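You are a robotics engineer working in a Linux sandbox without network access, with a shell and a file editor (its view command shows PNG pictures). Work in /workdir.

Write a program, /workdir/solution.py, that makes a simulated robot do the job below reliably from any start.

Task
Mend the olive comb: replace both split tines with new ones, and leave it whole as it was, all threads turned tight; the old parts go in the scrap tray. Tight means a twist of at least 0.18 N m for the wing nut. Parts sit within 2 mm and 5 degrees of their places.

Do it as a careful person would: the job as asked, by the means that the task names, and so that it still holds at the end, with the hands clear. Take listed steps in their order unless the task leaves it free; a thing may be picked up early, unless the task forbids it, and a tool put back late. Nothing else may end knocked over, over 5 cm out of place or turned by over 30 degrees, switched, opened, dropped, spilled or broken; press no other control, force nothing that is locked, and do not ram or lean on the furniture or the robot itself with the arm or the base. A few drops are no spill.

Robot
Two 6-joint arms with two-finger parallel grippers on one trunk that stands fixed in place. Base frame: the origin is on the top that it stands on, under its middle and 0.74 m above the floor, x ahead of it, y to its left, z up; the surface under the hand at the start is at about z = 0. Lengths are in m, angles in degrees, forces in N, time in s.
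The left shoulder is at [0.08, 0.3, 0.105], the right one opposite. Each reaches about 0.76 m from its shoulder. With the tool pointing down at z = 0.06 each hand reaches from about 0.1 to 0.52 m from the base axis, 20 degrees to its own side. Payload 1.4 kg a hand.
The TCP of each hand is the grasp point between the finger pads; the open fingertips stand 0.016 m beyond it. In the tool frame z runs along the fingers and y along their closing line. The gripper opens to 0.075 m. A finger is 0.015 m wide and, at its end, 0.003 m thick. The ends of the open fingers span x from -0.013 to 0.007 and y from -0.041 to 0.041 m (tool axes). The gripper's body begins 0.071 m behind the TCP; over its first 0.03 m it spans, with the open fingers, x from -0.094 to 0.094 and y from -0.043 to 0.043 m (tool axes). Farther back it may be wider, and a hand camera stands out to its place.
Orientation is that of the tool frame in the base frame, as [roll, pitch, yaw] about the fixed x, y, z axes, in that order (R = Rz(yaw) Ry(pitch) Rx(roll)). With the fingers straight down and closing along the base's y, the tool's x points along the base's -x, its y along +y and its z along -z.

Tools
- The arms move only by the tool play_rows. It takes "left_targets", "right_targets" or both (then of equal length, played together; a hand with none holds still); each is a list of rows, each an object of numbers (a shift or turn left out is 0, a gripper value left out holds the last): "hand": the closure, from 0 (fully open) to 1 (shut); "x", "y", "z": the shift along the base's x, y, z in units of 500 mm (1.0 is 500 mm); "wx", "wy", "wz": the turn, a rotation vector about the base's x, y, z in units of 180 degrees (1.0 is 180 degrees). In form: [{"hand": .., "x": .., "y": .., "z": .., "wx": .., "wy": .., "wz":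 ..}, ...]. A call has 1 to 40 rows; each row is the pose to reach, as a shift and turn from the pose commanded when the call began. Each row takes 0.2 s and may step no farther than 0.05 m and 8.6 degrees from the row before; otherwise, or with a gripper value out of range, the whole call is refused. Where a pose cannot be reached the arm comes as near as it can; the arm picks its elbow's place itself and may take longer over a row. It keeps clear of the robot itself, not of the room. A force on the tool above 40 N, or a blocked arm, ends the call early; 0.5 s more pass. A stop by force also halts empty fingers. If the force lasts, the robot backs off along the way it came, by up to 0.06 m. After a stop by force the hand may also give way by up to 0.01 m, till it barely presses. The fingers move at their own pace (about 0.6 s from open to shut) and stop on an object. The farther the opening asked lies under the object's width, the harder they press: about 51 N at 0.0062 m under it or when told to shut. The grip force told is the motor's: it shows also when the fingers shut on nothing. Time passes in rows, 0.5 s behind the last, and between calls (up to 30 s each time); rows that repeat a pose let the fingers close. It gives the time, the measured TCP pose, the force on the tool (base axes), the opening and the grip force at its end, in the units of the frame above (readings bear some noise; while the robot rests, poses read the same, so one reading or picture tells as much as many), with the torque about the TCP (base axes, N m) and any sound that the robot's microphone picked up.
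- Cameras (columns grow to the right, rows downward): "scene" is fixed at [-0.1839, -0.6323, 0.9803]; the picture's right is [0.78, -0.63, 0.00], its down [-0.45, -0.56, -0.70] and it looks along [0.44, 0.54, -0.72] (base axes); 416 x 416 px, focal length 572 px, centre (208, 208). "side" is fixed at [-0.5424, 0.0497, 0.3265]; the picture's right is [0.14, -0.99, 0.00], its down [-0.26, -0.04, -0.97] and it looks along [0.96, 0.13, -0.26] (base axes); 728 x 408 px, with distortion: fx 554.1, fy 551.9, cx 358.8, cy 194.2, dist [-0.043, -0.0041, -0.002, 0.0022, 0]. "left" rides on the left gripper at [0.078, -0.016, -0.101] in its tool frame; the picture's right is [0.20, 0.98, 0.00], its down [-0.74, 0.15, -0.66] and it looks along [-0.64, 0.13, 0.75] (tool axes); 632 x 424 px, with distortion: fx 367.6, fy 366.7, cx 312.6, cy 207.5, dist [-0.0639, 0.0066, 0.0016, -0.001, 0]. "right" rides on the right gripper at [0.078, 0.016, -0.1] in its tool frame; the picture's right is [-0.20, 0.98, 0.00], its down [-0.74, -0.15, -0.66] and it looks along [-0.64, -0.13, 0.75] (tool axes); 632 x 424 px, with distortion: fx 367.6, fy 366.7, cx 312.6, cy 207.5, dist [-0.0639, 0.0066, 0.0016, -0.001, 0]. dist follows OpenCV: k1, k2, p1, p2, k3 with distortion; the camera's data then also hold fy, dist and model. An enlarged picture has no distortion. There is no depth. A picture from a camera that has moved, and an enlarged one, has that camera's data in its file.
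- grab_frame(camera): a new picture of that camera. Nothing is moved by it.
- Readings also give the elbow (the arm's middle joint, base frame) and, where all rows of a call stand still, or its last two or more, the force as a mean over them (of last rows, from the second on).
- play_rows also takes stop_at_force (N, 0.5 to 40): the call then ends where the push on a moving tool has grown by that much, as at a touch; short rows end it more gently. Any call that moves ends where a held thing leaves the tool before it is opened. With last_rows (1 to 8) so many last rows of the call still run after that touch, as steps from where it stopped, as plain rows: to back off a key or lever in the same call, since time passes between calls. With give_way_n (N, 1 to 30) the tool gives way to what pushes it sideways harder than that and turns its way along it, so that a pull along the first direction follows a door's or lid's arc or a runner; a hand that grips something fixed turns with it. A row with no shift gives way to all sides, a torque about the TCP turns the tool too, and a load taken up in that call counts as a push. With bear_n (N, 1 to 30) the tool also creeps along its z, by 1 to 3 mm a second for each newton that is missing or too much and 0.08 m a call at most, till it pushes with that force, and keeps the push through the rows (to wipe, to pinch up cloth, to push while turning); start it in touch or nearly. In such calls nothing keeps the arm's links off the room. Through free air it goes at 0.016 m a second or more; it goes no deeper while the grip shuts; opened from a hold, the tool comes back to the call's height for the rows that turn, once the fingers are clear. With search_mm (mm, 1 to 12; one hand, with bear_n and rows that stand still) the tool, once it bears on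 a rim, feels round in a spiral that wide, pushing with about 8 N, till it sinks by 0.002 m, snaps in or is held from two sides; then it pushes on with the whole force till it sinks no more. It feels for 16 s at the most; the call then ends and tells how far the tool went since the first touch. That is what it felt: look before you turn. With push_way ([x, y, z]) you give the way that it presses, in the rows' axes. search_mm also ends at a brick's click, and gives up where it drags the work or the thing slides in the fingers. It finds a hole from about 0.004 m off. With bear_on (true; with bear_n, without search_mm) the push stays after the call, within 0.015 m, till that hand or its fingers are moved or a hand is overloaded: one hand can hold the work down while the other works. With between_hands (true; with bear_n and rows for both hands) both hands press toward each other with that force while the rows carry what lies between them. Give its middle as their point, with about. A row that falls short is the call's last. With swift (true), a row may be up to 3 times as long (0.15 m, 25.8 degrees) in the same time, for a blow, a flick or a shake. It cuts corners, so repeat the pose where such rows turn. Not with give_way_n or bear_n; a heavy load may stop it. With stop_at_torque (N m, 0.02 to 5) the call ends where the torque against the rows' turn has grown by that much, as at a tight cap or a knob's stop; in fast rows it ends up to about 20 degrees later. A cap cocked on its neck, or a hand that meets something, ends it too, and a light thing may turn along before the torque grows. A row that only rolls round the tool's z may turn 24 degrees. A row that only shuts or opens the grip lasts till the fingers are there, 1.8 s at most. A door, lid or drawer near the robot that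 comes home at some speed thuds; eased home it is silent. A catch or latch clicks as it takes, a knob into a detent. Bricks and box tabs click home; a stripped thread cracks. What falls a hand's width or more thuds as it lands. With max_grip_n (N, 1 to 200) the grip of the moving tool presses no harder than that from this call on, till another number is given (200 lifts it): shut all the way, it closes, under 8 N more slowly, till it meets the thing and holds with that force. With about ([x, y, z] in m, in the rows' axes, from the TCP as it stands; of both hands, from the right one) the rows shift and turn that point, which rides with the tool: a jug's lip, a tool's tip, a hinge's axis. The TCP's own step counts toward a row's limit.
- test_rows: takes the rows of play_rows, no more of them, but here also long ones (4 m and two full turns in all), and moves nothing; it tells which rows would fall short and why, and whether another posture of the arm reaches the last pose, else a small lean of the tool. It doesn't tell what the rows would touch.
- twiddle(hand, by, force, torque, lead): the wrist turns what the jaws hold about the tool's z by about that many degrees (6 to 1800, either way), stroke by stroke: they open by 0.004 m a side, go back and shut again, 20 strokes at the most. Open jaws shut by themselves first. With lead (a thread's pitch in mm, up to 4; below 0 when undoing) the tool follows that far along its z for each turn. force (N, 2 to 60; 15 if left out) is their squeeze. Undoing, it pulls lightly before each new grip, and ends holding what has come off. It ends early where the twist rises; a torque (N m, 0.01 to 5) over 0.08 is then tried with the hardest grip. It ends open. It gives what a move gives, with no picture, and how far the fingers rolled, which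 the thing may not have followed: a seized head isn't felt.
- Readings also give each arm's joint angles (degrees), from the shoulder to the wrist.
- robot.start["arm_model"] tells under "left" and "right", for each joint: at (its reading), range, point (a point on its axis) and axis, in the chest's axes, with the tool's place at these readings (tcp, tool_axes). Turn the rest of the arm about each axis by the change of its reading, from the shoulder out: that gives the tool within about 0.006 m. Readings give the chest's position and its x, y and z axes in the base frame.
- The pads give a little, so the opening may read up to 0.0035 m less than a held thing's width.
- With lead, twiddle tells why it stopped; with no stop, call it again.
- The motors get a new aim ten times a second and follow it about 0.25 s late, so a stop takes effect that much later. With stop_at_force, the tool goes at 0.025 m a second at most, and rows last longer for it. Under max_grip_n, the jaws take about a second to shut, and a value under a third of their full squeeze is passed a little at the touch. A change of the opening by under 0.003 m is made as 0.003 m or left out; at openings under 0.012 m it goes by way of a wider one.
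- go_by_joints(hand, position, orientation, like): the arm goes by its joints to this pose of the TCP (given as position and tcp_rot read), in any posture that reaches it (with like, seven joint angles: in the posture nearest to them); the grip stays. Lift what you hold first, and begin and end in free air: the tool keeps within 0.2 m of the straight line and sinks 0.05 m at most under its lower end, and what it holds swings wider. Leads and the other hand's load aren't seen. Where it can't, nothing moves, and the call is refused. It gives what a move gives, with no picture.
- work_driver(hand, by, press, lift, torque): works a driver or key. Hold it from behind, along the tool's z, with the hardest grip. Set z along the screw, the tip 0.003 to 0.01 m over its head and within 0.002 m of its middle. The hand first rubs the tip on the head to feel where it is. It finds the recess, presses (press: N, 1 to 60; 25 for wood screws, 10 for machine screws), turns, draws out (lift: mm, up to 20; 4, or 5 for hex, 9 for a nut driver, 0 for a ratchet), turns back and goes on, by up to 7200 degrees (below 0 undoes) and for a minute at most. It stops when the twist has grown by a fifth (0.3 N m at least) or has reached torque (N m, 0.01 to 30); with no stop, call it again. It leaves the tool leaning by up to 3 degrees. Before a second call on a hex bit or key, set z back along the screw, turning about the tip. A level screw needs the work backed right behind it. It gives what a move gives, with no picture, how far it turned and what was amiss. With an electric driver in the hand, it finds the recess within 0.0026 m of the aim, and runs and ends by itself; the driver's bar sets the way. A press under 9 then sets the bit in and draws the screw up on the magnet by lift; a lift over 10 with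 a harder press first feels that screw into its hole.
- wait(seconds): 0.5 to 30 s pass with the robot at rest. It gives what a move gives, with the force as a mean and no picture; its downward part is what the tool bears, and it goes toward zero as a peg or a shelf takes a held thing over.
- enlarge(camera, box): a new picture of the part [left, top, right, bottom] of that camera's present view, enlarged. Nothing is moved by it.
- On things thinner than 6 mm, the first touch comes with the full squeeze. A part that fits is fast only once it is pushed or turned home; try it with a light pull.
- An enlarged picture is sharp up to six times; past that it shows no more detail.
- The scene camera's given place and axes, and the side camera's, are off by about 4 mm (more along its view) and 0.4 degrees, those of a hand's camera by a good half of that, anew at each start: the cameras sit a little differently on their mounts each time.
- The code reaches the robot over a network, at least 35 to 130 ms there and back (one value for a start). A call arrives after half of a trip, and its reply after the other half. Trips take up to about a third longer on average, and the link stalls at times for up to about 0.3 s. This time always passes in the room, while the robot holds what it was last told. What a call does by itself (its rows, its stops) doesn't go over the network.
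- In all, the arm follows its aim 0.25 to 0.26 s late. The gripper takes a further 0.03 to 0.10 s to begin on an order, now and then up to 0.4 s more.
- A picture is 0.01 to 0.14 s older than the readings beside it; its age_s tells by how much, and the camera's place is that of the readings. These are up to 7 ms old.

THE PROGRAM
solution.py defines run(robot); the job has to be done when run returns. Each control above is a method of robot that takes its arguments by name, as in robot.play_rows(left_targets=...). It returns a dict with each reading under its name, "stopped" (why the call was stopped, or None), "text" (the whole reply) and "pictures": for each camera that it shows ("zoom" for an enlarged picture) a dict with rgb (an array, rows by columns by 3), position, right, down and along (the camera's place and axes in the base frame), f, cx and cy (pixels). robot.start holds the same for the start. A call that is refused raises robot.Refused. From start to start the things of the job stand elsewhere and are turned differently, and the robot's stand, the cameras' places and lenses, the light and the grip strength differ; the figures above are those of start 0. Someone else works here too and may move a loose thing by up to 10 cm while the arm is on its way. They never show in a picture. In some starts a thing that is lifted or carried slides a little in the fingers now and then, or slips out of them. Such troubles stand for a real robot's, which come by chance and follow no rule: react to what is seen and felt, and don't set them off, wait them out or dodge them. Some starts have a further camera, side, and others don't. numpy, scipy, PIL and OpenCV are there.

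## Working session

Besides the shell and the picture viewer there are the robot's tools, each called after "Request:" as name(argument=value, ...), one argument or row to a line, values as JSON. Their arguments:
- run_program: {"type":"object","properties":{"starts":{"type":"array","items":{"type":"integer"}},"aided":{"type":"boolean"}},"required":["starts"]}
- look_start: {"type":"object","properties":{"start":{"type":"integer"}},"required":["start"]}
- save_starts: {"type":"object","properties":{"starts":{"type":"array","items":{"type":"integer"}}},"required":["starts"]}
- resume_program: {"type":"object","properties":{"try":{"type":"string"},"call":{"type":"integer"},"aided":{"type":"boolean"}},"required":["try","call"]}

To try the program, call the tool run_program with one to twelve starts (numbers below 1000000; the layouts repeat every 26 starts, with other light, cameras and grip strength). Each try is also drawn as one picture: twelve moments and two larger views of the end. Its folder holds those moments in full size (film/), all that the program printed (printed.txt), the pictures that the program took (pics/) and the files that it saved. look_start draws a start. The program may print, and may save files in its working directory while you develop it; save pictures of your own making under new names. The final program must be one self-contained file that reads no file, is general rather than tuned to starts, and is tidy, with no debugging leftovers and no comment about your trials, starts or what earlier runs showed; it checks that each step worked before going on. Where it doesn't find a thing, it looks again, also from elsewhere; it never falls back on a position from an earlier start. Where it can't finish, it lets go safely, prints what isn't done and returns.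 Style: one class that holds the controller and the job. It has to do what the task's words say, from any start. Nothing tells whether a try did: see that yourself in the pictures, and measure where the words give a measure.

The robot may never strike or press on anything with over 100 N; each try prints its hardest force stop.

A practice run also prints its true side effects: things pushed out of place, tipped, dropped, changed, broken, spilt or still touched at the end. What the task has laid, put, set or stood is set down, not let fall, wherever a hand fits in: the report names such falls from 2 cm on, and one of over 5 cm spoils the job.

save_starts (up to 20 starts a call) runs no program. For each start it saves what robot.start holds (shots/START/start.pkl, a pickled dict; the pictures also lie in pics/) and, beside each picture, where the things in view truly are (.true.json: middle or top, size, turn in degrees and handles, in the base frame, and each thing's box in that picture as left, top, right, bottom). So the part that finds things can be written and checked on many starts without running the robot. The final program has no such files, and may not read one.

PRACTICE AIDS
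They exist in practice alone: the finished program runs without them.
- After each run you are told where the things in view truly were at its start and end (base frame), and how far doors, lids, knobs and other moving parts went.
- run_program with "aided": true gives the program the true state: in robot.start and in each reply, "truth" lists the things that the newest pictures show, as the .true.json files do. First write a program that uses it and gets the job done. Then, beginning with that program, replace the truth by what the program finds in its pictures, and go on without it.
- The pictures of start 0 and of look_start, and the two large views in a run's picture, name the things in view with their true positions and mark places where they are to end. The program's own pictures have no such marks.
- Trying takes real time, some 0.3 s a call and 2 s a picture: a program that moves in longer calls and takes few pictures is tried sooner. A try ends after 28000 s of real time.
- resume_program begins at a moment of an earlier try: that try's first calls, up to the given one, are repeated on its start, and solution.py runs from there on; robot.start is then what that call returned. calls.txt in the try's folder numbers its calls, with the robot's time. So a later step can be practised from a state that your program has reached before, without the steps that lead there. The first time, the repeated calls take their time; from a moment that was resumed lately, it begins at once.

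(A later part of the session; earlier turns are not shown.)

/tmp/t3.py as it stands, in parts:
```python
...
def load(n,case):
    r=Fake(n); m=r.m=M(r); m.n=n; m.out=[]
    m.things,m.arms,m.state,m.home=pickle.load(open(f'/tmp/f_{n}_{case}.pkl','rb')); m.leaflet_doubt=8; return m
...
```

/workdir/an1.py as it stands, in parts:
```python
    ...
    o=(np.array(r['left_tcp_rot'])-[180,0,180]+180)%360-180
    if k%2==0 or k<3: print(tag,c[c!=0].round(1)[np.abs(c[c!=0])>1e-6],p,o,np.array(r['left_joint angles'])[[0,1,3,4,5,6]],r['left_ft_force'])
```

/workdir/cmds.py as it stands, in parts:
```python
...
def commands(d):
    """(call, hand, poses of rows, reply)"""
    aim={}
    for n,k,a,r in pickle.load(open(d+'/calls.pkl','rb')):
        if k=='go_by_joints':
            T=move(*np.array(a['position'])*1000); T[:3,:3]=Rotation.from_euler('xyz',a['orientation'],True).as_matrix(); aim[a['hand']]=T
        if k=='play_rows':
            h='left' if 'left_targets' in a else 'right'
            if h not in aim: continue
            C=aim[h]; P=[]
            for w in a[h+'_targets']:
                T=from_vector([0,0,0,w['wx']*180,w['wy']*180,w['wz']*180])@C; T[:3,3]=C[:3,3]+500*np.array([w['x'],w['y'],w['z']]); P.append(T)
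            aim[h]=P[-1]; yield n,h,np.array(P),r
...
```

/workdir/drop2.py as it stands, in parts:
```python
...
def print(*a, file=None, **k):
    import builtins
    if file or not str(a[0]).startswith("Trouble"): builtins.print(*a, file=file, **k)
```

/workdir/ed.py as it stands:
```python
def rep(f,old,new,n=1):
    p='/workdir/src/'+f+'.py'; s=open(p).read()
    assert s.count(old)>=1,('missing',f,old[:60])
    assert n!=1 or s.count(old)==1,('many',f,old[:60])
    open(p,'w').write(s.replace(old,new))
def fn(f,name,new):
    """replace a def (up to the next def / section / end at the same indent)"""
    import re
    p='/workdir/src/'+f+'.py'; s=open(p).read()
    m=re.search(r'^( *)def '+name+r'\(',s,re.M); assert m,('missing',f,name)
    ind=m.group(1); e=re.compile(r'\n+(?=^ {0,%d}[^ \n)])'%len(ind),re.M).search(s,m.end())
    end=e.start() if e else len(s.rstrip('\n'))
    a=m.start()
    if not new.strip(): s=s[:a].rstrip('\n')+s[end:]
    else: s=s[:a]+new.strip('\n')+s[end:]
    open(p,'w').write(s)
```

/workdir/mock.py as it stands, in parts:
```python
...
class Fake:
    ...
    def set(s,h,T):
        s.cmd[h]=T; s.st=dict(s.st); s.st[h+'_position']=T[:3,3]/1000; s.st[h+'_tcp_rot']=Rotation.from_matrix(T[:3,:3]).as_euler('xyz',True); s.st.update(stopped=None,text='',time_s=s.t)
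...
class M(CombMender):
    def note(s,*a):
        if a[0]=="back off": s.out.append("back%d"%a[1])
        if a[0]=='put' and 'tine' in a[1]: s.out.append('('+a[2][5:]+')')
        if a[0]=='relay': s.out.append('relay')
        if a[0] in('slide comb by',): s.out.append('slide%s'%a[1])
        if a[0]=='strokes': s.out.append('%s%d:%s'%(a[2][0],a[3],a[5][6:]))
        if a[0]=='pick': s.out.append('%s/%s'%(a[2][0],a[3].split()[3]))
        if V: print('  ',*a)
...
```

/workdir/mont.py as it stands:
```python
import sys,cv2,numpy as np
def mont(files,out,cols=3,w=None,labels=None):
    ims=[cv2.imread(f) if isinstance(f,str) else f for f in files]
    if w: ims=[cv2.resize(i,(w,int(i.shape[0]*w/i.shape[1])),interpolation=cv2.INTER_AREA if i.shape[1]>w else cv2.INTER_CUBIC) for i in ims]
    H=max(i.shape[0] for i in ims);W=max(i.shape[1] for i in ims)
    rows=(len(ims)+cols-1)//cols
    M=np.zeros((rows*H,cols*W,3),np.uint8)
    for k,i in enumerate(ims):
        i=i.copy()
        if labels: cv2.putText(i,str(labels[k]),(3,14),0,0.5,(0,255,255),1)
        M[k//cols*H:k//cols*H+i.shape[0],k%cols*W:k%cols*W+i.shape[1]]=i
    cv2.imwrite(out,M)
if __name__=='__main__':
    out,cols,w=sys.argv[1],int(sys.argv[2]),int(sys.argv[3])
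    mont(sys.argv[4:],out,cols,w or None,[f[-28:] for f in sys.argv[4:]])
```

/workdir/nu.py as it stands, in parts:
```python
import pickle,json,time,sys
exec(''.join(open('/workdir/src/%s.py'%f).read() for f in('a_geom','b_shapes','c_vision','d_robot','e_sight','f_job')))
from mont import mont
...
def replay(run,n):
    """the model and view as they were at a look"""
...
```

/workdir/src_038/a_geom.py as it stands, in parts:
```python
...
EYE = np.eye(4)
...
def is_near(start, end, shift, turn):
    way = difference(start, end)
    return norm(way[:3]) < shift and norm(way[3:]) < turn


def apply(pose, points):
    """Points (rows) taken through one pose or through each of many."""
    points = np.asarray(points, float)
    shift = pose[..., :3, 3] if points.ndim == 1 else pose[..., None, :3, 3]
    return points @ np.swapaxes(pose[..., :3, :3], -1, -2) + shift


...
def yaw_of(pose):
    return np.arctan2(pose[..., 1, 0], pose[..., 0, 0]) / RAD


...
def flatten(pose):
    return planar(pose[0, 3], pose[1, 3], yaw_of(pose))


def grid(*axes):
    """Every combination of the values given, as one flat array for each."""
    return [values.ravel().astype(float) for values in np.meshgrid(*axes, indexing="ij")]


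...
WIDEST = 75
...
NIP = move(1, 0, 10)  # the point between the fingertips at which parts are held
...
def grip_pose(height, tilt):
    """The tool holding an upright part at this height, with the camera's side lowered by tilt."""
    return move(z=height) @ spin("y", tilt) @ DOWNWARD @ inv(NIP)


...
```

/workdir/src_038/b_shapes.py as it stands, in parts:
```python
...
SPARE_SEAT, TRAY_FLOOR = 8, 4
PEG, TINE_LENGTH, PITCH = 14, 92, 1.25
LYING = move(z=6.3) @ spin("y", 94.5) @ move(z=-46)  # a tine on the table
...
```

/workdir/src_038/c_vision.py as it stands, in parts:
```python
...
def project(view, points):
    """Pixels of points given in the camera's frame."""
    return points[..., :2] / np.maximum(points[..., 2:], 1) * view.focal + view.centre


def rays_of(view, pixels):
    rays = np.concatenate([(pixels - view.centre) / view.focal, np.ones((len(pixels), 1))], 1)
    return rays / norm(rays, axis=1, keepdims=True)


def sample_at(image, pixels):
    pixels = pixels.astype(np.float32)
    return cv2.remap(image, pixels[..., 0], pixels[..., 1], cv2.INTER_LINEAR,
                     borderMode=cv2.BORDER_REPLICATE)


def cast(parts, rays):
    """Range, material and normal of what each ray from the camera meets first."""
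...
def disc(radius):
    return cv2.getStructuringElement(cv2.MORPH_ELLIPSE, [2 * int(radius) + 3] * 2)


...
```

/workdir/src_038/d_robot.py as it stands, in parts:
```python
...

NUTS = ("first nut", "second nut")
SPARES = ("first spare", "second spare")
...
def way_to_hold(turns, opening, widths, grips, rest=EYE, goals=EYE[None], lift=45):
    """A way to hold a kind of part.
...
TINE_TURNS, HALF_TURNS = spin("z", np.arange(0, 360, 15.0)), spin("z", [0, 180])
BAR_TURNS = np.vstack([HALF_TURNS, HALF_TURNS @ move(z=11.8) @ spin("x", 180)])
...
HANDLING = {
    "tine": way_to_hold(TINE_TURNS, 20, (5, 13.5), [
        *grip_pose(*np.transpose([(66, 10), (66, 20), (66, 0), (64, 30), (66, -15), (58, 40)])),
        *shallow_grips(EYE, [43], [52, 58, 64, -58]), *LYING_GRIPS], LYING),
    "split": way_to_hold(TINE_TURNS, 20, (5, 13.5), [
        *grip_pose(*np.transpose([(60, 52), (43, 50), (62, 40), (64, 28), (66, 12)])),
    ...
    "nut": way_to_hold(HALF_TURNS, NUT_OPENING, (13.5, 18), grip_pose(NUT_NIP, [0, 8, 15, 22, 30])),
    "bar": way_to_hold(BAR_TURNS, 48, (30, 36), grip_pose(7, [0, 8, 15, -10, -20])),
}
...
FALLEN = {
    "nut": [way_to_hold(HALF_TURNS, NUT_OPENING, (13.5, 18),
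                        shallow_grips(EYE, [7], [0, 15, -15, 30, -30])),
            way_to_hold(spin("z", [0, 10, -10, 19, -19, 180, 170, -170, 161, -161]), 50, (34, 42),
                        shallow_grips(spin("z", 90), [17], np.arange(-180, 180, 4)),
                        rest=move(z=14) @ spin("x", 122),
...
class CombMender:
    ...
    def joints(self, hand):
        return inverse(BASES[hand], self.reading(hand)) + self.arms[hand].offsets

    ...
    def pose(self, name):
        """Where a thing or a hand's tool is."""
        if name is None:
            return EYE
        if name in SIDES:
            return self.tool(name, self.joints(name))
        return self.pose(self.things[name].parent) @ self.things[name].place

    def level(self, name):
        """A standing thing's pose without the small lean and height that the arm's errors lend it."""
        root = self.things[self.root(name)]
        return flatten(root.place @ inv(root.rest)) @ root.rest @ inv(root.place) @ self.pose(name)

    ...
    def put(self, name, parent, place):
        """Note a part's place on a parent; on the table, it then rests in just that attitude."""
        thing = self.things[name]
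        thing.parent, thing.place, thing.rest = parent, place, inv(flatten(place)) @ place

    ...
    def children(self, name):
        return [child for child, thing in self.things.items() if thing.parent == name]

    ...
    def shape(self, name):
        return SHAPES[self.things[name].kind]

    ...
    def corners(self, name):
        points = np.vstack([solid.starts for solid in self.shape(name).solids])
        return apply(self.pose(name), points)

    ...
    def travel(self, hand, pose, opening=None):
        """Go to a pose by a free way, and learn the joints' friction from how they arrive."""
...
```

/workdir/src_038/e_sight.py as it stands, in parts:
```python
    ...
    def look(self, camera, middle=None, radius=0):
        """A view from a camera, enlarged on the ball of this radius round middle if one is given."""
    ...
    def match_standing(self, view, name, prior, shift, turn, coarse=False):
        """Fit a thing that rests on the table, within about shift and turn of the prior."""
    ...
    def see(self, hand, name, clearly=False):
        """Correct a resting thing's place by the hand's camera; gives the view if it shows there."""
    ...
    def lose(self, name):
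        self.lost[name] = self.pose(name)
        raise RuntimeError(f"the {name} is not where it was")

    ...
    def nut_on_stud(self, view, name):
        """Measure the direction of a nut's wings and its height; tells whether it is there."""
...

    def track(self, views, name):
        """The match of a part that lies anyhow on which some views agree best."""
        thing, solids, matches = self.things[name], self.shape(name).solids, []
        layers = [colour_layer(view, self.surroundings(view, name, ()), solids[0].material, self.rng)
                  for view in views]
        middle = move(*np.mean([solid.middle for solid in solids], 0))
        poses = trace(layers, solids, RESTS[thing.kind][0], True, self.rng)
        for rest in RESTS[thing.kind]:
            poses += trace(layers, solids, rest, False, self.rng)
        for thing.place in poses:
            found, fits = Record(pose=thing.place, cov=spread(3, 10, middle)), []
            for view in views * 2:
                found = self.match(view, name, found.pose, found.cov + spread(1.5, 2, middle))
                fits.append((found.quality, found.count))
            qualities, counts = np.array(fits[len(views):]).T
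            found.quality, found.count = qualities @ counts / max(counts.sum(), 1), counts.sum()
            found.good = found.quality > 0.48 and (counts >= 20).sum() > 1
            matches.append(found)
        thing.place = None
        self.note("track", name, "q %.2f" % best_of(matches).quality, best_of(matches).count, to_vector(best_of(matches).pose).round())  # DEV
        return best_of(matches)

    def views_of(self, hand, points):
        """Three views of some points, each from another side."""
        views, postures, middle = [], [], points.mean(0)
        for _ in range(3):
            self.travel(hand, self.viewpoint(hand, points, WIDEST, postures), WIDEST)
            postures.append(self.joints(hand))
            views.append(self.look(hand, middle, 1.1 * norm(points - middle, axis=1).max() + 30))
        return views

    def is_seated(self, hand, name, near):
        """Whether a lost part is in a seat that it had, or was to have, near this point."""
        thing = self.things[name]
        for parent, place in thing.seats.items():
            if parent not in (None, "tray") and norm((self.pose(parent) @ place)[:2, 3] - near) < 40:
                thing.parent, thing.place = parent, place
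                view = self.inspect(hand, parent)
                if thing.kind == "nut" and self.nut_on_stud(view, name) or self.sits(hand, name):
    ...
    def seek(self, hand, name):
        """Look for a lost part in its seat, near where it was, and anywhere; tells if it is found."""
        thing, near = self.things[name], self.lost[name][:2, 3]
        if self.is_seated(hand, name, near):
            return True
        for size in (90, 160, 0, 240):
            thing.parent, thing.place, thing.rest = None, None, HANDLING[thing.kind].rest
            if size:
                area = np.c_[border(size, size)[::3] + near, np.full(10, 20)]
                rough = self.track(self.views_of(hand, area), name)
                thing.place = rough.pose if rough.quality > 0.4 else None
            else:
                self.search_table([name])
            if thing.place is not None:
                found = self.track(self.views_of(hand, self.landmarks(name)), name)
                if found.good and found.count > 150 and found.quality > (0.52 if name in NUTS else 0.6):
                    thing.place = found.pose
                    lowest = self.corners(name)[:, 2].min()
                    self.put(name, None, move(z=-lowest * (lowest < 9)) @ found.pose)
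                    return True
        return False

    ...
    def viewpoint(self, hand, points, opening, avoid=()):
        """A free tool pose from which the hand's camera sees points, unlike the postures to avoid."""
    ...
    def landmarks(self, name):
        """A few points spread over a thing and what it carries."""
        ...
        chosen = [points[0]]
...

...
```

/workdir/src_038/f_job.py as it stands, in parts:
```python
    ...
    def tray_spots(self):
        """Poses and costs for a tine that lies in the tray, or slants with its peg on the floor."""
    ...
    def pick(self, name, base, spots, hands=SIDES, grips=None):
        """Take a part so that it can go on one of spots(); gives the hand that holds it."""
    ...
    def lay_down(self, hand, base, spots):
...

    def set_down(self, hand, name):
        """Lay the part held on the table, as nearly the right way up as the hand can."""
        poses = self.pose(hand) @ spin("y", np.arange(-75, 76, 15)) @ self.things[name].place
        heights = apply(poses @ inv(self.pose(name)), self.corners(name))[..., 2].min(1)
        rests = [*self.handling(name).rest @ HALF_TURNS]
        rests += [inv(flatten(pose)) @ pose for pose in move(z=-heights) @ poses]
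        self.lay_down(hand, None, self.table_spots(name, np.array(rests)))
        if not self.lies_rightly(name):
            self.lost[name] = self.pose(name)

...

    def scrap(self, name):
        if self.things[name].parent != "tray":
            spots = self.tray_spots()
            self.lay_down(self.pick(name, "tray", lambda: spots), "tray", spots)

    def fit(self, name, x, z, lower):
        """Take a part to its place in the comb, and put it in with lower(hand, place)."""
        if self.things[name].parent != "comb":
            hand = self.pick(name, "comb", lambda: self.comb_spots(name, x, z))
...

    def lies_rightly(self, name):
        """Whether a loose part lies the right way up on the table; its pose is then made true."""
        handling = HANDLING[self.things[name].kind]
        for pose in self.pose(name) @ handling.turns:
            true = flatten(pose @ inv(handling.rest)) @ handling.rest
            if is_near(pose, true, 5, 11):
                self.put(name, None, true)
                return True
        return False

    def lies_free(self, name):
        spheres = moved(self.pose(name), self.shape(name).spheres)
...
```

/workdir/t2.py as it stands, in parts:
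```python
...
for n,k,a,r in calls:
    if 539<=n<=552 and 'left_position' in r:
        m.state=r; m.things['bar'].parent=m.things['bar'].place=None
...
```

```bash
cd /workdir && cat cmds.py | head -20; cat > t4.py <<'E'
from nu import *
import __main__; __main__.Record=Record
m,v=replay('038_start222',113); m.see('left','comb'); m.nut_on_stud(v,'second nut'); nut=m.pose('second nut')
for n,k,a,r in pickle.load(open('runs/038_start222/calls.pkl','rb')):
    if 112<=n<=124 and 'left_position' in r:
        m.state=r; T=inv(nut)@m.pose('left')@NIP
        print(n,len(a.get('left_targets',[])),T[:3,3].round(1),'yaw %.0f'%yaw_of(T),r['left_gripper_width'],r['left_ft_force'])
E
python3 t4.py; python3 mont.py v/a.png 2 632 runs/038_start222/k/0113.jpg runs/038_start222/k/0120.jpg
```

```text
from nu import *
import re
def commands(d):
    """(call, hand, poses of rows, reply)"""
    aim={}
    for n,k,a,r in pickle.load(open(d+'/calls.pkl','rb')):
        if k=='go_by_joints':
            T=move(*np.array(a['position'])*1000); T[:3,:3]=Rotation.from_euler('xyz',a['orientation'],True).as_matrix(); aim[a['hand']]=T
        if k=='play_rows':
            h='left' if 'left_targets' in a else 'right'
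            if h not in aim: continue
            C=aim[h]; P=[]
            for w in a[h+'_targets']:
                T=from_vector([0,0,0,w['wx']*180,w['wy']*180,w['wz']*180])@C; T[:3,3]=C[:3,3]+500*np.array([w['x'],w['y'],w['z']]); P.append(T)
            aim[h]=P[-1]; yield n,h,np.array(P),r
if __name__=='__main__':
  good=[];bad=[]
  for d in sorted(glob.glob('/workdir/runs/0[23]*')):
    try: L=list(commands(d))
    except Exception as e: continue
112 9 [ 2.   1.8 37.4] yaw -169 0.0229 [-3.6, 0.2, -1.0]
114 4 [-0.6  0.7 18. ] yaw -168 0.0227 [5.4, -2.0, 4.1]
115 1 [-0.4  0.7 17.5] yaw -168 0.0227 [0.8, 0.9, 4.2]
116 1 [ 0.5 -3.4 18.3] yaw -168 0.0 [2.2, -1.7, 4.5]
117 1 [ 0.5 -3.8 18.9] yaw -168 0.01 [1.6, -0.8, 0.5]
118 5 [ 5.4 -5.3 58. ] yaw -168 0.01 [-9.4, 3.2, -4.1]
119 2 [-0.6  0.7 32.1] yaw -168 0.023 [7.6, -4.2, 2.2]
121 5 [ 0.2  2.9 10.6] yaw -156 0.023 [7.2, -3.8, 0.5]
122 1 [-1.1  3.5 10.9] yaw -155 0.023 [2.7, -1.1, 0.2]
123 1 [ 2.3  2.3 15. ] yaw -155 0.023 [-1.9, 0.3, -0.6]
124 1 [ 0.1  2.7 17.3] yaw -155 0.023 [-2.6, 0.5, -1.8]
```

View /workdir/v/a.png

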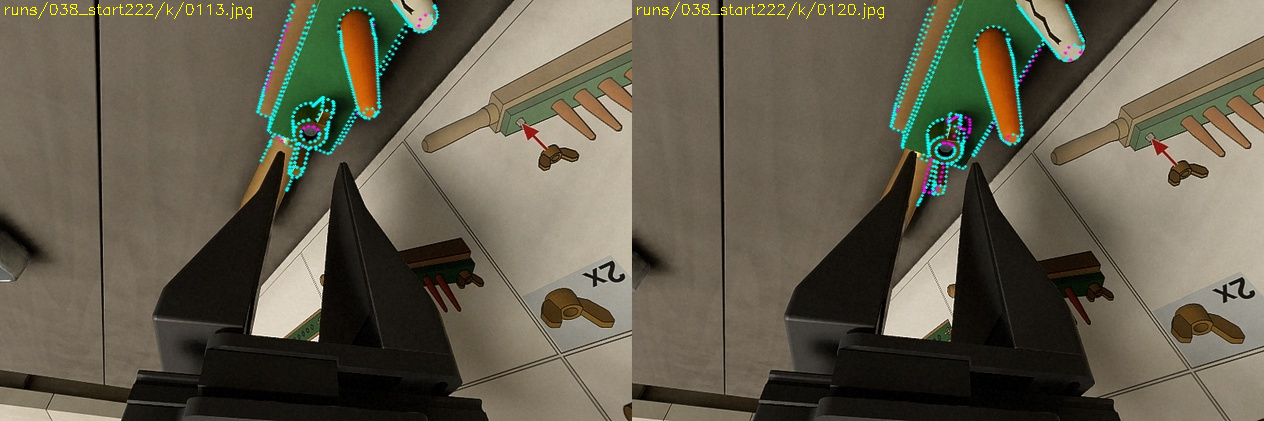

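```bash
cd /workdir && ls runs/038_start222/film runs/038_start222/pics | head -30 | tr '\n' ' '; grep -n "put tine\|match right tray" runs/038_start222/log.txt | cut -c1-120; python3 - <<'E'
import cv2
im=cv2.imread('/workdir/runs/038_start222/film.png'); cv2.imwrite('/workdir/v/a.png',im[600:])
E
```

```text
runs/038_start222/film: 00_0s.png 01_24s.png 02_76s.png 03_130s.png 04_167s.png 05_211s.png 06_272s.png 07_352s.png 08_436s.png 09_601s.png 10_750s.png 11_883s.png  runs/038_start222/pics: 000_left.json 000_left.png 000_right.json 000_right.png 000_scene.json 000_scene.png 000_side.json 000_side.png 001_zoom.json 001_zoom.png 002_zoom.json 002_zoom.png 003_zoom.json 003_zoom.png 004_zoom.json 228:247 405 put tine 2 lean 35 cost 10.6
230:250 409 match right tray q 0.72 n 87 [ 1.9 -4.7 -2.1 -0.4 -0.1  0.1] False
237:266 429 put tine 5 lean 34 cost 11.4
239:269 433 match right tray q 0.70 n 98 [-0.8  1.7 -3.4  0.2 -0.5 -0.4] False
```

View /workdir/v/a.png

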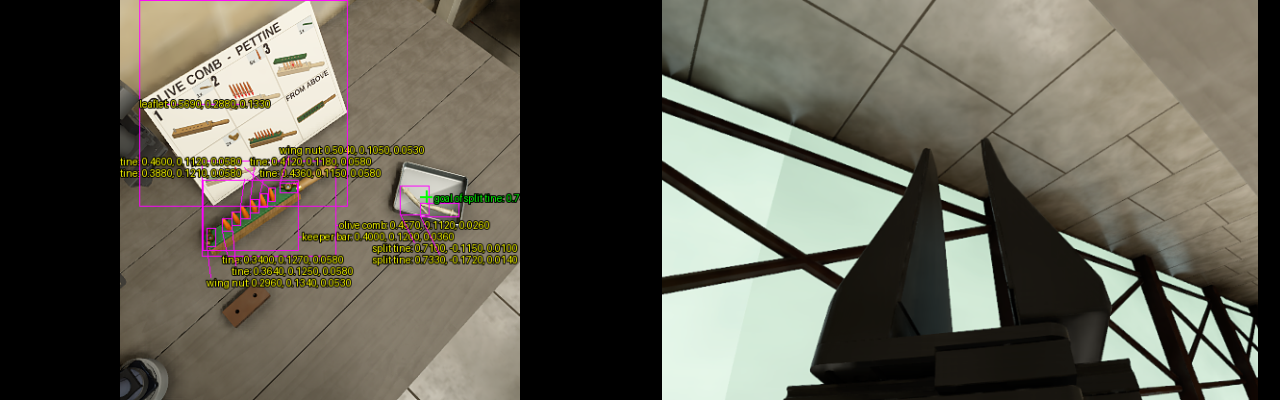

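```bash
cd /workdir && sed -n '1,/^def fit/p' src/c_vision.py | head -150; sed -n '/^def best_of/,$p' src/c_vision.py
```

```text
# ------------------------------------------------------------------------------------ vision
# A "part" is a list of solids with its pose; a model is a list of parts in the model's frame.


def camera_pose(picture):
    pose = move(*np.array(picture["position"]) * 1000)
    left, _, right = np.linalg.svd(np.c_[picture["right"], picture["down"], picture["along"]])
    pose[:3, :3] = left @ right
    return pose


def make_view(picture, pose, white=None):
    """An undistorted picture with its colour features; pose is that of its camera."""
    rgb, focal = picture["rgb"], picture["f"]
    centre = np.array([picture["cx"], picture["cy"]]) - 0.5
    if "dist" in picture:
        lens, plain = (np.array([(focal, 0, centre[0]), (0, fy, centre[1]), (0, 0, 1)])
                       for fy in (picture["fy"], focal))
        rgb = cv2.undistort(rgb, lens, np.array(picture["dist"], float), None, plain)
    image = rgb.astype(np.float32)
    smooth = cv2.GaussianBlur(image, (0, 0), 0.7)
    logs = np.log(smooth + 12)
    features = np.dstack([logs[..., 0] - logs[..., 1], logs[..., 2] - logs[..., 1],
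                          np.log(smooth.mean(2) + 25)])
    sample = features[::4, ::4].reshape(-1, 3)
    sample = sample[(sample[:, 2] > 4.3) & (np.abs(sample[:, :2] - [0.1, -0.1]).max(1) < 0.3)]
    if white is None or len(sample) > features[::4, ::4, 0].size / 3:
        white = np.median(sample[:, :2], 0) if len(sample) else np.zeros(2, np.float32)
    features[..., :2] -= white
    return Record(image=image, features=features, white=white, focal=focal, centre=centre,
                  pose=pose, size=np.array(rgb.shape[1::-1]), maps={},
                  shown=np.ones(rgb.shape[:2], np.uint8))


def hide(view, spheres):
    """Mark the pixels that these spheres cover as telling nothing."""
    seen = apply(inv(view.pose), spheres[:, :3])
    for point, radius in zip(seen, spheres[:, 3]):
        if point[2] > radius + 20:
            size = max(radius, 5) * view.focal * norm(point) / point[2] ** 2
            cv2.circle(view.shown, project(view, point).astype(int).tolist(), int(size) + 1, 0, -1)


def project(view, points):
    """Pixels of points given in the camera's frame."""
    return points[..., :2] / np.maximum(points[..., 2:], 1) * view.focal + view.centre


def rays_of(view, pixels):
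    rays = np.concatenate([(pixels - view.centre) / view.focal, np.ones((len(pixels), 1))], 1)
    return rays / norm(rays, axis=1, keepdims=True)


def sample_at(image, pixels):
    pixels = pixels.astype(np.float32)
    return cv2.remap(image, pixels[..., 0], pixels[..., 1], cv2.INTER_LINEAR,
                     borderMode=cv2.BORDER_REPLICATE)


def cast(parts, rays):
    """Range, material and normal of what each ray from the camera meets first."""
    reach, normal = np.full(len(rays), np.inf), np.zeros((len(rays), 3))
    material = np.zeros(len(rays), int)
    for solids, pose in parts:
        eye, local = inv(pose)[:3, 3], rays @ pose[:3, :3]
        for solid in solids:
            to_middle = solid.middle - eye
            near = np.flatnonzero((local @ to_middle) ** 2
                                  > to_middle @ to_middle - solid.radius ** 2)
            if len(near):
                slope = local[near] @ solid.normals.T + 1e-12
                crossing = (solid.levels - solid.normals @ eye) / slope
                entries = np.where(slope < 0, crossing, -np.inf)
                entry, leave = entries.max(1), np.where(slope > 0, crossing, np.inf).min(1)
                hit = (entry > 0) & (entry < leave) & (entry < reach[near])
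                reach[near[hit]], material[near[hit]] = entry[hit], solid.material
                normal[near[hit]] = solid.normals[entries[hit].argmax(1)] @ pose[:3, :3].T
    return reach, material, normal


def outline(view, model, pose, others=(), gap=5, side=2.0, margin=4):
    """Points on the model's visible edges, with the materials on either side of each."""
    points, tangents, owners = [], [], []
    for solids, place in model:
        eye = inv(pose @ place)[:3, 3]
        for solid in solids:
            facing, (f, g) = solid.normals @ eye > solid.levels, solid.faces
            sharp = (solid.normals[f] * solid.normals[g]).sum(1) < 0.75
            shown = (facing[f] != facing[g]) | (facing[f] & sharp)
            starts, spans = solid.starts[shown], (solid.ends - solid.starts)[shown]
            scale = view.focal / max(norm(solid.middle - eye), 50)
            ends = np.r_[0, np.cumsum(norm(spans, axis=1))]
            marks = np.arange(gap / 2, ends[-1] * scale, gap) / scale
            edge = np.searchsorted(ends, marks) - 1
            units = spans[edge] / norm(spans[edge], axis=1, keepdims=True)
            points.append(apply(place, starts[edge] + (marks - ends[edge])[:, None] * units))
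            tangents.append(units @ place[:3, :3].T)
            owners.append(np.full(len(edge), solid.material))
    points, tangents, owners = np.vstack(points), np.vstack(tangents), np.concatenate(owners)
    seen = apply(pose, points)
    pixels = project(view, seen)
    run = project(view, seen + 0.1 * tangents @ pose[:3, :3].T) - pixels
    length = norm(run, axis=1)
    keep = ((seen[:, 2] > 20) & (pixels > margin).all(1) & (pixels < view.size - margin).all(1)
            & (length * seen[:, 2] > 0.03 * view.focal))
    points, seen, pixels, owners = points[keep], seen[keep], pixels[keep], owners[keep]
    normals = run[keep, ::-1] * [1, -1] / length[keep, None]
    parts = [(solids, pose @ place) for solids, place in model] + list(others)
    probes = np.vstack([pixels - side * normals, pixels + side * normals, pixels])
    reach, material, facing = (np.split(v, 3) for v in cast(parts, rays_of(view, probes)))
    before, after = material[:2]
    keep = ((reach[2] > norm(seen, axis=1) - 1) & (before != HIDDEN) & (after != HIDDEN)
            & ((before != after) | ((facing[0] * facing[1]).sum(1) < 0.6))
            & ((before == owners) | (after == owners)))
    keep &= view.shown[tuple(np.clip(pixels, 0, view.size - 1).astype(int).T[::-1])] > 0
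    if (owners == FINGER).all():
        keep &= before != after
    return Record(points=points[keep], pixels=pixels[keep], normals=normals[keep],
                  before=before[keep], after=after[keep])


def edge_slopes(view, pose, edges):
    """How far each edge point moves across its edge for a small motion of the model."""
    seen = apply(pose, edges.points)
    inward = -(edges.normals * seen[:, :2]).sum(1) / seen[:, 2]
    slopes = np.c_[edges.normals, inward] * view.focal / seen[:, 2:] @ pose[:3, :3]
    return np.c_[slopes, np.cross(edges.points, slopes) * RAD]


def edge_candidates(view, edges, reach):
    """Offsets and merits of the four best steps in the picture across each edge point."""
    step = max(0.5, reach / 16)
    offsets, width = np.arange(-reach, reach + 1e-6, step), max(1.0, step * 1.2)
    across = edges.normals[:, None]

    def strip(image, where):
        pixels = edges.pixels[:, None] + where[..., None] * across
        return sum(sample_at(image, pixels + k * across[..., ::-1] * [1, -1])
                   for k in (-1.2, 0, 1.2)) / 3

    change, wide = (strip(view.features, offsets + w) - strip(view.features, offsets - w)
                    for w in (width, width + 1.2))
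    wanted = TINTS[edges.after] - TINTS[edges.before]
    size = norm(wanted, axis=1)
    tinted = ((size > 0.2) & (edges.before != HOLE) & (edges.after != HOLE))[:, None]
    agreement = (wide[..., :2] * wanted[:, None]).sum(2) / np.maximum(size, 0.2)[:, None] ** 2
    brighter = np.isin(edges.before, (HOLE, FINGER)) * 1.0 - np.isin(edges.after, (HOLE, FINGER))
    gate = np.where(tinted, np.clip(3 * agreement, 0.03, 1),
                    np.where(brighter[:, None] * change[..., 2] < 0, 0.05, 0.5))
    strength = norm(change * [0.7, 0.7, 1], axis=2)
def best_of(matches):
    """Of rival matches, the one that the picture bears out most."""
    return max(matches, key=lambda found: (found.good, (found.quality - 0.4) * found.count ** 0.4))


def colour_maps(view, blur):
    """For each material, how much every pixel looks like it."""
    if blur not in view.maps:
        tint, light = view.features[..., :2], view.features[..., 2]
        size = norm(tint, axis=2) + 1e-6
        maps = np.zeros((len(TINTS),) + light.shape, np.float32)
        for material, width, least, most in ((WOOD, 0.3, 0.4, 2.3), (GREEN, 0.65, 0.15, 9),
                                             (ORANGE, 0.22, 0.4, 9), (BRASS, 0.4, 0.3, 9),
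                                             (BROWN, 0.35, 0.4, 2.3)):
            full = norm(TINTS[material])
            angle = np.arccos(np.clip(tint @ TINTS[material] / full / size, -1, 1))
            maps[material] = (np.exp(-0.5 * (angle / width) ** 2)
                              * np.clip((size / full - least) / 0.25, 0, 1)
                              * np.clip((most - size / full) / 0.6, 0, 1))
        dull, bright = np.percentile(light, [35, 96])
        maps[WHITE] = (np.clip((light - dull) / max(bright - dull, 0.4), 0, 1) ** 2
                       * np.clip((0.35 - size) / 0.15, 0, 1))
        steps = np.hypot(cv2.Sobel(light, -1, 1, 0), cv2.Sobel(light, -1, 0, 1))
        maps[STEEL] = np.clip(steps / 0.5 - 0.2, 0, 1) * np.clip((0.4 - size) / 0.15, 0, 1)
        view.maps[blur] = np.array([cv2.GaussianBlur(m, (0, 0), blur) for m in maps])
    return view.maps[blur]


def search(sight, prior, cov, rng):
    """A coarse pose near the prior, by trying many against the picture's colours."""
    view, model, others = sight
    motion, scatter, stiffness = np.zeros(6), cov, inv(cov)
    for blur, count in ((6, 3000), (4, 900), (2, 900), (2, 500)):
        pose = prior @ from_vector(motion)
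        edges = outline(view, model, pose, others, gap=9, margin=-60 if blur == 6 else 0)
        keep = np.flatnonzero(edges.before != edges.after)
        if len(keep) < 8:
            break
        keep = keep[::len(keep) // 150 + 1]
        maps = colour_maps(view, blur)
        tries = np.vstack([motion, rng.multivariate_normal(motion, scatter, count)])
        pixels = project(view, apply(prior @ from_vector(tries), edges.points[keep]))
        score = -0.01 * len(keep) ** 0.5 * (tries @ stiffness * tries).sum(1)
        for sign in (-1, 1):
            at = np.rint(pixels + sign * 5 * edges.normals[keep]).astype(int)
            inside = ((at >= 0) & (at < view.size)).all(2)
            x, y = np.moveaxis(np.clip(at, 0, view.size - 1), -1, 0)
            contrast = maps[edges.after[keep], y, x] - maps[edges.before[keep], y, x]
            score += sign * (inside * contrast).sum(1)
        best = tries[np.argsort(-score)[:12]]
        motion, scatter = best[0], np.cov(best.T) * 0.25 + scatter * 0.06
    return prior @ from_vector(motion)


def locate(view, points, allowed, rng, count=5):
    """The places on the table, as (x, y, yaw), where probes best match a picture, and the scores."""
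    maps = colour_maps(view, 1.5 if view.pose[2, 3] > 600 else 3)
    materials, weights, to_camera = points[:, 3].astype(int), points[:, 4], inv(view.pose)

    def scores(places):
        seen = apply(to_camera @ planar(*places.T), points[:, :3])
        at = np.rint(project(view, seen)).astype(int)
        x, y = np.moveaxis(np.clip(at, 0, view.size - 1), -1, 0)
        known = ((at >= 0) & (at < view.size)).all(2) & (seen[..., 2] > 40) & (view.shown[y, x] > 0)
        return np.where(known, maps[materials, y, x], 0.25) @ weights

    # Each try lays one probe, turned at random, on a pixel of its colour.
    tries = []
    for material in np.unique(materials):
        odds = ((maps[material] * view.shown).astype(float) ** 2).ravel() + 1e-9
        y, x = np.unravel_index(rng.choice(len(odds), 6000, p=odds / odds.sum()), view.shown.shape)
        rays = rays_of(view, np.c_[x, y]) @ view.pose[:3, :3].T
        probe = rng.choice(points[(materials == material) & (weights > 0), :3], len(x))
        reach = (probe[:, 2] - view.pose[2, 3]) / np.minimum(rays[:, 2], -1e-3)
        yaw = rng.uniform(-180, 180, len(x))
        origin = (view.pose[:3, 3] + reach[:, None] * rays
                  - (spin("z", yaw)[:, :3, :3] @ probe[..., None])[..., 0])
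        tries.append(np.c_[origin[:, :2], yaw])
    tries = np.vstack(tries)
    tries = tries[allowed(tries)]
    size = norm(points[:, :2], axis=1).max()
    scale = np.array([1, 1, 1.5 / size / RAD]) * (4 + size / 15)
    found, first = [], np.concatenate([scores(part) for part in np.array_split(tries, 60)])
    while len(tries) and len(found) < 3 * count:
        place = tries[first.argmax()]
        apart = norm(np.c_[tries[:, :2] - place[:2], wrap(tries[:, 2] - place[2])] / scale, axis=1)
        tries, first = tries[apart > 3], first[apart > 3]
        for width in (1, 0.7, 0.4, 0.2):
            near = np.vstack([place, place + rng.normal(0, width, (50, 3)) * scale])
            merit = scores(near)
            place = near[merit.argmax()]
        found.append((merit.max(), place))
    best = []
    for merit, place in sorted(found, key=lambda item: -item[0]):
        if all(norm(np.r_[place[:2] - other[:2], wrap(place[2] - other[2])] / scale) > 1.5
               for _, other in best):
            best.append((merit, place))
    return best[:count]


def disc(radius):
    return cv2.getStructuringElement(cv2.MORPH_ELLIPSE, [2 * int(radius) + 3] * 2)


def colour_layer(view, parts, material, rng):
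    """For every third pixel, how much it shows a material rather than the known parts behind it.

    Also gives the ranges beyond which the pixels tell nothing, and rays through that colour.
    """
    y, x = np.mgrid[1:view.size[1]:3, 1:view.size[0]:3]
    rays = rays_of(view, np.c_[x.ravel(), y.ravel()])
    reach, known = (layer.reshape(x.shape) for layer in cast(parts, rays)[:2])
    per_mm = view.focal / view.pose[2, 3] / 3
    if material == WHITE:  # has no tint to go by, but is narrow and lighter than all round it
        ridges = cv2.morphologyEx(view.features[y, x, 2], cv2.MORPH_TOPHAT, disc(9 * per_mm))
        colour, alike = np.clip(3 * ridges - 0.5, 0, 1), known != TABLE
    else:
        contrast = TINTS[material] - TINTS[known]
        share = (((view.features[y, x, :2] - TINTS[known]) * contrast).sum(2)
                 / (contrast ** 2).sum(2).clip(0.05))
        unlike = np.where(known == TABLE, 1, np.clip(2.5 * share - 0.75, 0, 1))
        colour, alike = colour_maps(view, 1.5)[material][y, x] * unlike, known == material
    alike = cv2.dilate(np.uint8(alike), disc((5 if material == WHITE else 2) * per_mm))
    reach = np.where(alike | (view.shown[y, x] == 0), 0, reach + 4)
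    colour = cv2.GaussianBlur(colour, (0, 0), 1)
    odds = (colour.astype(float) ** 3 * (reach > 80)).ravel() + 1e-9
    return view, colour, reach, rng.choice(rays, 4000, p=odds / odds.sum())


def trace(layers, solids, rest, loose, rng):
    """Poses in which a part fills the pixels of its colour in the layers of several views.

    It lies on the table in the attitude rest or, if loose, anyhow and maybe on other things.
    """
    points = np.vstack([rng.dirichlet(np.full(len(solid.starts), 1 / len(solid.starts)),
                                      int(3 * solid.radius ** 0.7)) @ solid.starts
                        for solid in solids if solid.material == solids[0].material])
    resting = apply(rest, points)
    middle, size = (resting.min(0) + resting.max(0)) / 2, np.ptp(points, axis=0).max()
    freedom = np.array([1, 1, loose, 1, loose, loose])

    def poses(tries):
        x, y, z, yaw, pitch, roll = tries.T
        turn = spin("z", yaw) @ spin("y", pitch) @ spin("x", roll)
        return move(x, y, z + middle[2]) @ turn @ move(*-middle) @ rest

    def scores(tries, fine):
        """How many points lie on the colour and, if fine, how much of the colour on points."""
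        placed = apply(poses(tries), points)
        total = len(layers) * (np.minimum(placed[..., 2].min(1) + 2, 0) / 20 - tries[:, 2] / 1500)
        for view, colour, reach, rays in layers:
            seen = apply(inv(view.pose), placed)
            at, ranges = (project(view, seen) // 3).astype(int), norm(seen, axis=2)
            inside = np.clip(at, 0, np.array(colour.shape[::-1]) - 1)
            x, y = np.moveaxis(inside, -1, 0)
            told = (at == inside).all(2) & (ranges < reach[y, x])
            total += np.where(told, colour[y, x], 0.25).mean(1)
            if fine:
                nearest = (seen / ranges[..., None] @ rays[:70].T).max(1)
                apart = np.arccos(nearest.clip(max=1)) * ranges[:, :1]
                total += np.exp(-apart ** 2 / size).mean(1)
        return total

    # Each try lays one of the part's points on the ray through a pixel of its colour.
    found = []
    for view, _, _, rays in layers:
        rays, count = rays @ view.pose[:3, :3].T, len(rays)
        tries = freedom * np.c_[np.zeros((count, 2)), 100 * rng.random(count) ** 3,
                                rng.normal(0, [360, 25, 360], (count, 3))]
        point = apply(poses(tries), rng.choice(points, (count, 1)))[:, 0] - view.pose[:3, 3]
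        tries[:, :2] = (point[:, 2:] / np.minimum(rays[:, 2:], -1e-3) * rays - point)[:, :2]
        found.append(tries[np.argsort(-scores(tries, False))[:10]])
    found = np.vstack(found)
    for width in np.geomspace(1.5, 0.12, 14):
        steps = rng.normal(0, [3, 3, 3, 400 / size, 400 / size, 25], (20, len(found), 6))
        near = np.concatenate([[found], found + steps * width * freedom])
        merits = np.array([scores(tries, True) for tries in near])
        found = near[merits.argmax(0), np.arange(len(found))]
    best, placed = [], apply(poses(found), points)
    for index in np.argsort(-merits.max(0)):
        if all(cdist(placed[index], other).min(1).mean() > size ** 0.5 / 2 for other in placed[best]):
            best.append(index)
    found = found[best[:3]]
    end_for_end = found * [1, 1, 1, 1, -1, 1] + [0, 0, 0, 180, 0, 0]
    return [*poses(found), *poses(end_for_end)]
```

```bash
cd /workdir && cat > t5.py <<'E'
from nu import *
import __main__; __main__.Record=Record
rows=[]
for d in sorted(glob.glob('runs/038*')):
    ns=sorted({int(l.split()[0]) for l in open(d+'/log.txt') if ' tray q' in l and (' left ' in l or ' right ' in l)})
    tiles=[]
    for n in (ns[0],ns[-1]):
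        m,v=replay(d[5:],n); T=m.match_standing(v,'tray',m.level('tray'),15,12,True).pose
        x,y=grid(np.arange(-54,55),np.arange(-69,70)); P=apply(inv(v.pose)@T,np.c_[x,y,0*x+10])
        px=project(v,P).reshape(109,139,2)
        im=sample_at(v.image,px)[...,::-1].clip(0,255).astype(np.uint8); f=sample_at(v.features,px)
        yel=f[...,0]-f[...,1]; yel=cv2.GaussianBlur(yel,(0,0),1.5); top=cv2.morphologyEx(yel,cv2.MORPH_TOPHAT,disc(9))
        tiles+=[im,np.dstack([(top*1500).clip(0,255).astype(np.uint8)]*3)]
    rows.append(np.hstack(tiles))
cv2.imwrite('v/a.png',np.hstack([np.vstack(rows[:6]),np.vstack(rows[6:])]))
E
python3 t5.py
```

```text
(no output)
```

View /workdir/v/a.png

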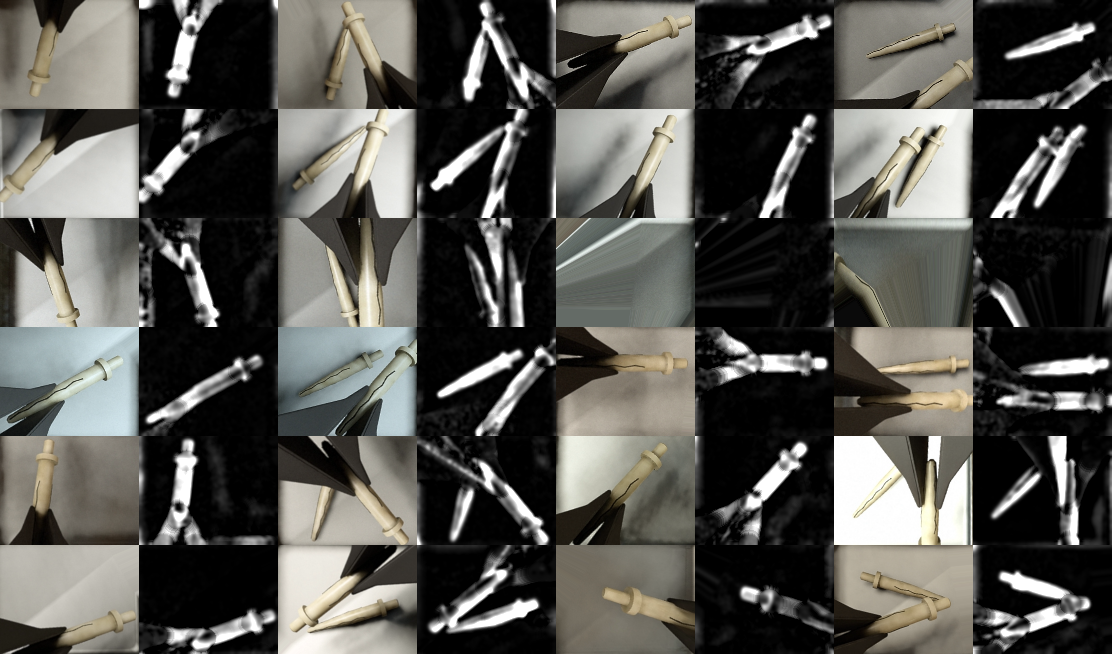

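```bash
cd /workdir && cat > e2.py <<'E'
from ed import *
rep('c_vision','''def trace(layers,''','''def pale_area(view, tray):
    """Square millimetres of the tray's floor that are seen covered by bare wood."""
    x, y = np.mgrid[-58:59, -73:74]
    floor, eye = np.dstack([x, y, 0 * x + 10]), (inv(tray) @ view.pose)[:3, 3]
    at_rim = floor + (eye - floor) * 18 / (eye[2] - 10)
    pixels = project(view, apply(inv(view.pose) @ tray, floor))
    covered = cast(view.cover, rays_of(view, pixels.reshape(-1, 2)))[1].reshape(x.shape) > 0
    shown = ((np.abs(at_rim[..., :2]) < [58, 73]) & (pixels > 0) & (pixels < view.size)).all(2)
    tints = cv2.GaussianBlur(sample_at(view.features, pixels), (0, 0), 1.5)
    yellow = cv2.morphologyEx(tints[..., 0] - tints[..., 1], cv2.MORPH_TOPHAT, disc(14))
    return np.sum((yellow > 0.08) & shown & ~covered)


def trace(layers,''')
fn('e_sight','views_of','''    def views_of(self, hand, points):
        """Yield three views of some points, each from another side."""
        postures, middle = [], points.mean(0)
        for _ in range(3):
            self.travel(hand, self.viewpoint(hand, points, WIDEST, postures), WIDEST)
            postures.append(self.joints(hand))
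            yield self.look(hand, middle, 1.1 * norm(points - middle, axis=1).max() + 30)

    def in_tray(self, hand, name):
        """Whether the tray shows enough bare wood for this split tine and any that came before."""
        others = len(set(self.children("tray")) - {name})
        areas = [pale_area(view, self.pose("tray")) for view in self.views_of(hand, self.corners("tray")[:8])]; self.note("AREA", others, areas)  # DEV
        return max(areas) > (others + 0.4) * TINE_AREA  # DEV
        return any(pale_area(view, self.pose("tray")) > (others + 0.4) * TINE_AREA
                   for view in self.views_of(hand, self.corners("tray")))
''')
rep('b_shapes','PEG, TINE_LENGTH, PITCH = 14, 92, 1.25','PEG, TINE_LENGTH, TINE_AREA, PITCH = 14, 92, 950, 1.25')
rep('e_sight','''    def track(self, views, name):
        """The match of a part that lies anyhow on which some views agree best."""
        thing, solids, matches = self.things[name], self.shape(name).solids, []
''','''    def track(self, hand, points, name):
        """The match of a part that lies anyhow on which the views of some points agree best."""
        views = list(self.views_of(hand, points))
        thing, solids, matches = self.things[name], self.shape(name).solids, []
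''')
rep('e_sight','self.track(self.views_of(hand, area), name)','self.track(hand, area, name)')
rep('e_sight','self.track(self.views_of(hand, self.landmarks(name)), name)','self.track(hand, self.landmarks(name), name)')
fn('f_job','scrap','''    def scrap(self, name):
        if self.things[name].parent != "tray":
            spots = self.tray_spots()
            hand = self.pick(name, "tray", lambda: spots)
            self.lay_down(hand, "tray", spots)
            if not self.in_tray(hand, name):
                self.lose(name)
''')
rep('d_robot','''    "bar": way_to_hold(BAR_TURNS, 48, (30, 36), grip_pose(7, [0, 8, 15, -10, -20])),''',
'''    "bar": way_to_hold(EYE[None], 48, (30, 36), [
        turn @ grip for grip in grip_pose(7, [0, 8, 15, -10, -20]) for turn in HALF_TURNS]),''')
fn('f_job','lies_rightly','''    def lies_rightly(self, name):
        """Whether a loose part lies the right way up on the table; its pose is then made true."""
        kind, last = self.things[name].kind, self.lost.get(name, self.pose(name))
        alike = self.pose(name) @ FALLEN[kind][0].turns
        for pose in sorted(alike, key=lambda pose: -pose[:, 0] @ last[:, 0]):
            true = flatten(pose @ inv(HANDLING[kind].rest)) @ HANDLING[kind].rest
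            if is_near(pose, true, 5, 11):
                self.put(name, None, true)
                return True
        return False
''')
E
python3 e2.py && cat mock.py | cut -c1-200
```

```text
from nu import *
import traceback
class Fake:
    class Refused(Exception): pass
    def __init__(s,st):
        s.start=pickle.load(open(f'/workdir/shots/{st}/start.pkl','rb')); s.st=dict(s.start); s.t=0; s.cmd={}; s.worst=(99,)
    def set(s,h,T):
        s.cmd[h]=T; s.st=dict(s.st); s.st[h+'_position']=T[:3,3]/1000; s.st[h+'_tcp_rot']=Rotation.from_matrix(T[:3,:3]).as_euler('xyz',True); s.st.update(stopped=None,text='',time_s=s.t)
    def go_by_joints(s,hand,position,orientation,like): s.t+=1; s.set(hand,s.m.reading(hand)); return s.st
    def play_rows(s,swift=False,**k):
        (key,rows),=k.items(); h=key.split('_')[0]; C=s.cmd[h]; P=[C]
        for r in rows:
            T=from_vector([0,0,0,r['wx']*180,r['wy']*180,r['wz']*180])@C; T[:3,3]=C[:3,3]+500*np.array([r['x'],r['y'],r['z']]); d=difference(P[-1],T); P.append(T)
            if norm(d[:3])>(150 if swift else 50) or norm(d[3:])>(25.8 if swift else 8.6): raise Exception('step too long %s'%d)
            if 'hand' in r: s.st[h+'_gripper_width']=(1-r['hand'])*.075 or s.shut
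        q=inverse(BASES[h],np.array(P[1:])); room=joint_room(q).min()
        if room<-.3: print('   LIMIT',s.m.title,room.round(1),q[joint_room(q).argmin()])
        s.t+=.2*len(rows)+.6; s.set(h,P[-1]); return s.st
class M(CombMender):
    def note(s,*a):
        if a[0]=="back off": s.out.append("back%d"%a[1])
        if a[0]=='put' and 'tine' in a[1]: s.out.append('('+a[2][5:]+')')
        if a[0]=='relay': s.out.append('relay')
        if a[0] in('slide comb by',): s.out.append('slide%s'%a[1])
        if a[0]=='strokes': s.out.append('%s%d:%s'%(a[2][0],a[3],a[5][6:]))
        if a[0]=='pick': s.out.append('%s/%s'%(a[2][0],a[3].split()[3]))
        if V: print('  ',*a)
    def checkpoint(s,t): s.title=t
    def keep(s,v): pass
    def find(s,*n):
        for k,T in truth(s.n).items(): s.things[k].place=T
    def calibrate(s,h):
        av=[]
        for i in range(5): s.travel(h,s.viewpoint(h,s.landmarks('comb'),75,av),75); av.append(s.joints(h))
        o=np.random.default_rng(SEED*1000+s.n*2+(h=='left')).normal(0,[.5,.5,.7,2.4,1.2,2.7]); s.arms[h].offsets=o; s.arms[h].base=true_base(h,o)
        s.arms[h].calibrated=True; s.orange={'tine 2':[0],'tine 5':[0],'tine 1':[1]}
    def see(s,h,n,clearly=False): return 1
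    def see_held(s,h): pass
    def nut_on_stud(s,v,n): return 1
    def grips(s,h,n): s.robot.shut=np.mean(s.handling(n).widths)/1000+.001; s.grip(h,0); return 1
    def slide_comb(s,g): s.robot.shut=.047; CombMender.slide_comb(s,g)
    def comes_off(s,h,n,p):
        if s.things[n].place[2,3]>49.5: s.attach(n,h,s.pose(n)); s.slide(h,move(z=11)@p); return True
    def tighten(s,h,n,st,a):
        s.turn(h,n,st,a,180); return s.things[n].place[2,3]<41.7
    def plug_in(s,h,place): s.slide(h,s.tool_for(h,s.pose('comb')@place)); return 1
    slip_on=plug_in
    def sits(s,h,n): return 1
    def hover(s,h,p,t): s.slide(h,s.tool_for(h,s.pose('comb')@p)); return 0
    def route(s,h,g,o):
        try: return CombMender.route(s,h,g,o)
        except RuntimeError:
            e=np.array([s.joints(h),g]); print('   ROUTE',s.title,e,s.clearance(h,e,o),s.clearance(h,e,o,(),False),s.tool(h,e)[:,:3,3],o); pickle.dump((s.things,s.arms,s.state,h,g,o),open('/tmp/route.
    def choose(s,h,P,c,*a,**k):
        r=CombMender.choose(s,h,P,c,*a,**k)
        if r[0] is None and V and sys._getframe(1).f_code.co_name=='bring':
            q=s.posture(h,P); ok=s.room(h,q)>1.5; print('   bring',len(P),ok.sum(),np.sort(s.clearance(h,q[ok],a[1],(),False))[-5:] if ok.any() else '')
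        return r
    def command(s,h,j,o=None):
        r=joint_room(j-s.arms[h].offsets).min()
        if r<-1.5 and sys._getframe(3).f_code.co_name!='turn': s.out.append('CLIP%.0f:%s'%(r,sys._getframe(2).f_code.co_name))
        CombMender.command(s,h,j,o)
    def play(s,h,*a,**k):
        s.arms[h].lag=np.full(6,1e-3); s.arms[h].sag=np.zeros(6); CombMender.play(s,h,*a,**k)
    def park(s,h,*a):
        CombMender.park(s,h,*a)
        if V or len(s.out)<1: s.out.append('P%s%s'%(h[0],s.pose(h)[:2,3].round().astype(int)))
    def trouble(s):
        s.nr+=1; s.out.append('TROUBLE:'+str(sys.exc_info()[1]))
        if V: print(traceback.format_exc()[-0:].count('line'))
        if s.nr>3: print(s.n,*s.out,'FAILED',s.title); sys.exit()
V='v' in sys.argv
import os
SEED=int(os.environ.get('SEED',0))
for n in ([int(a) for a in sys.argv[1:] if a!='v'] or range(26))*(__name__=='__main__'):
    r=Fake(n); m=r.m=M(r); m.n=n; m.out=[]; m.nr=0; t0=time.time(); m.mend()
    print(n,*m.out,'sim %.0f cpu %.0f'%(r.t,time.time()-t0),flush=True)
```

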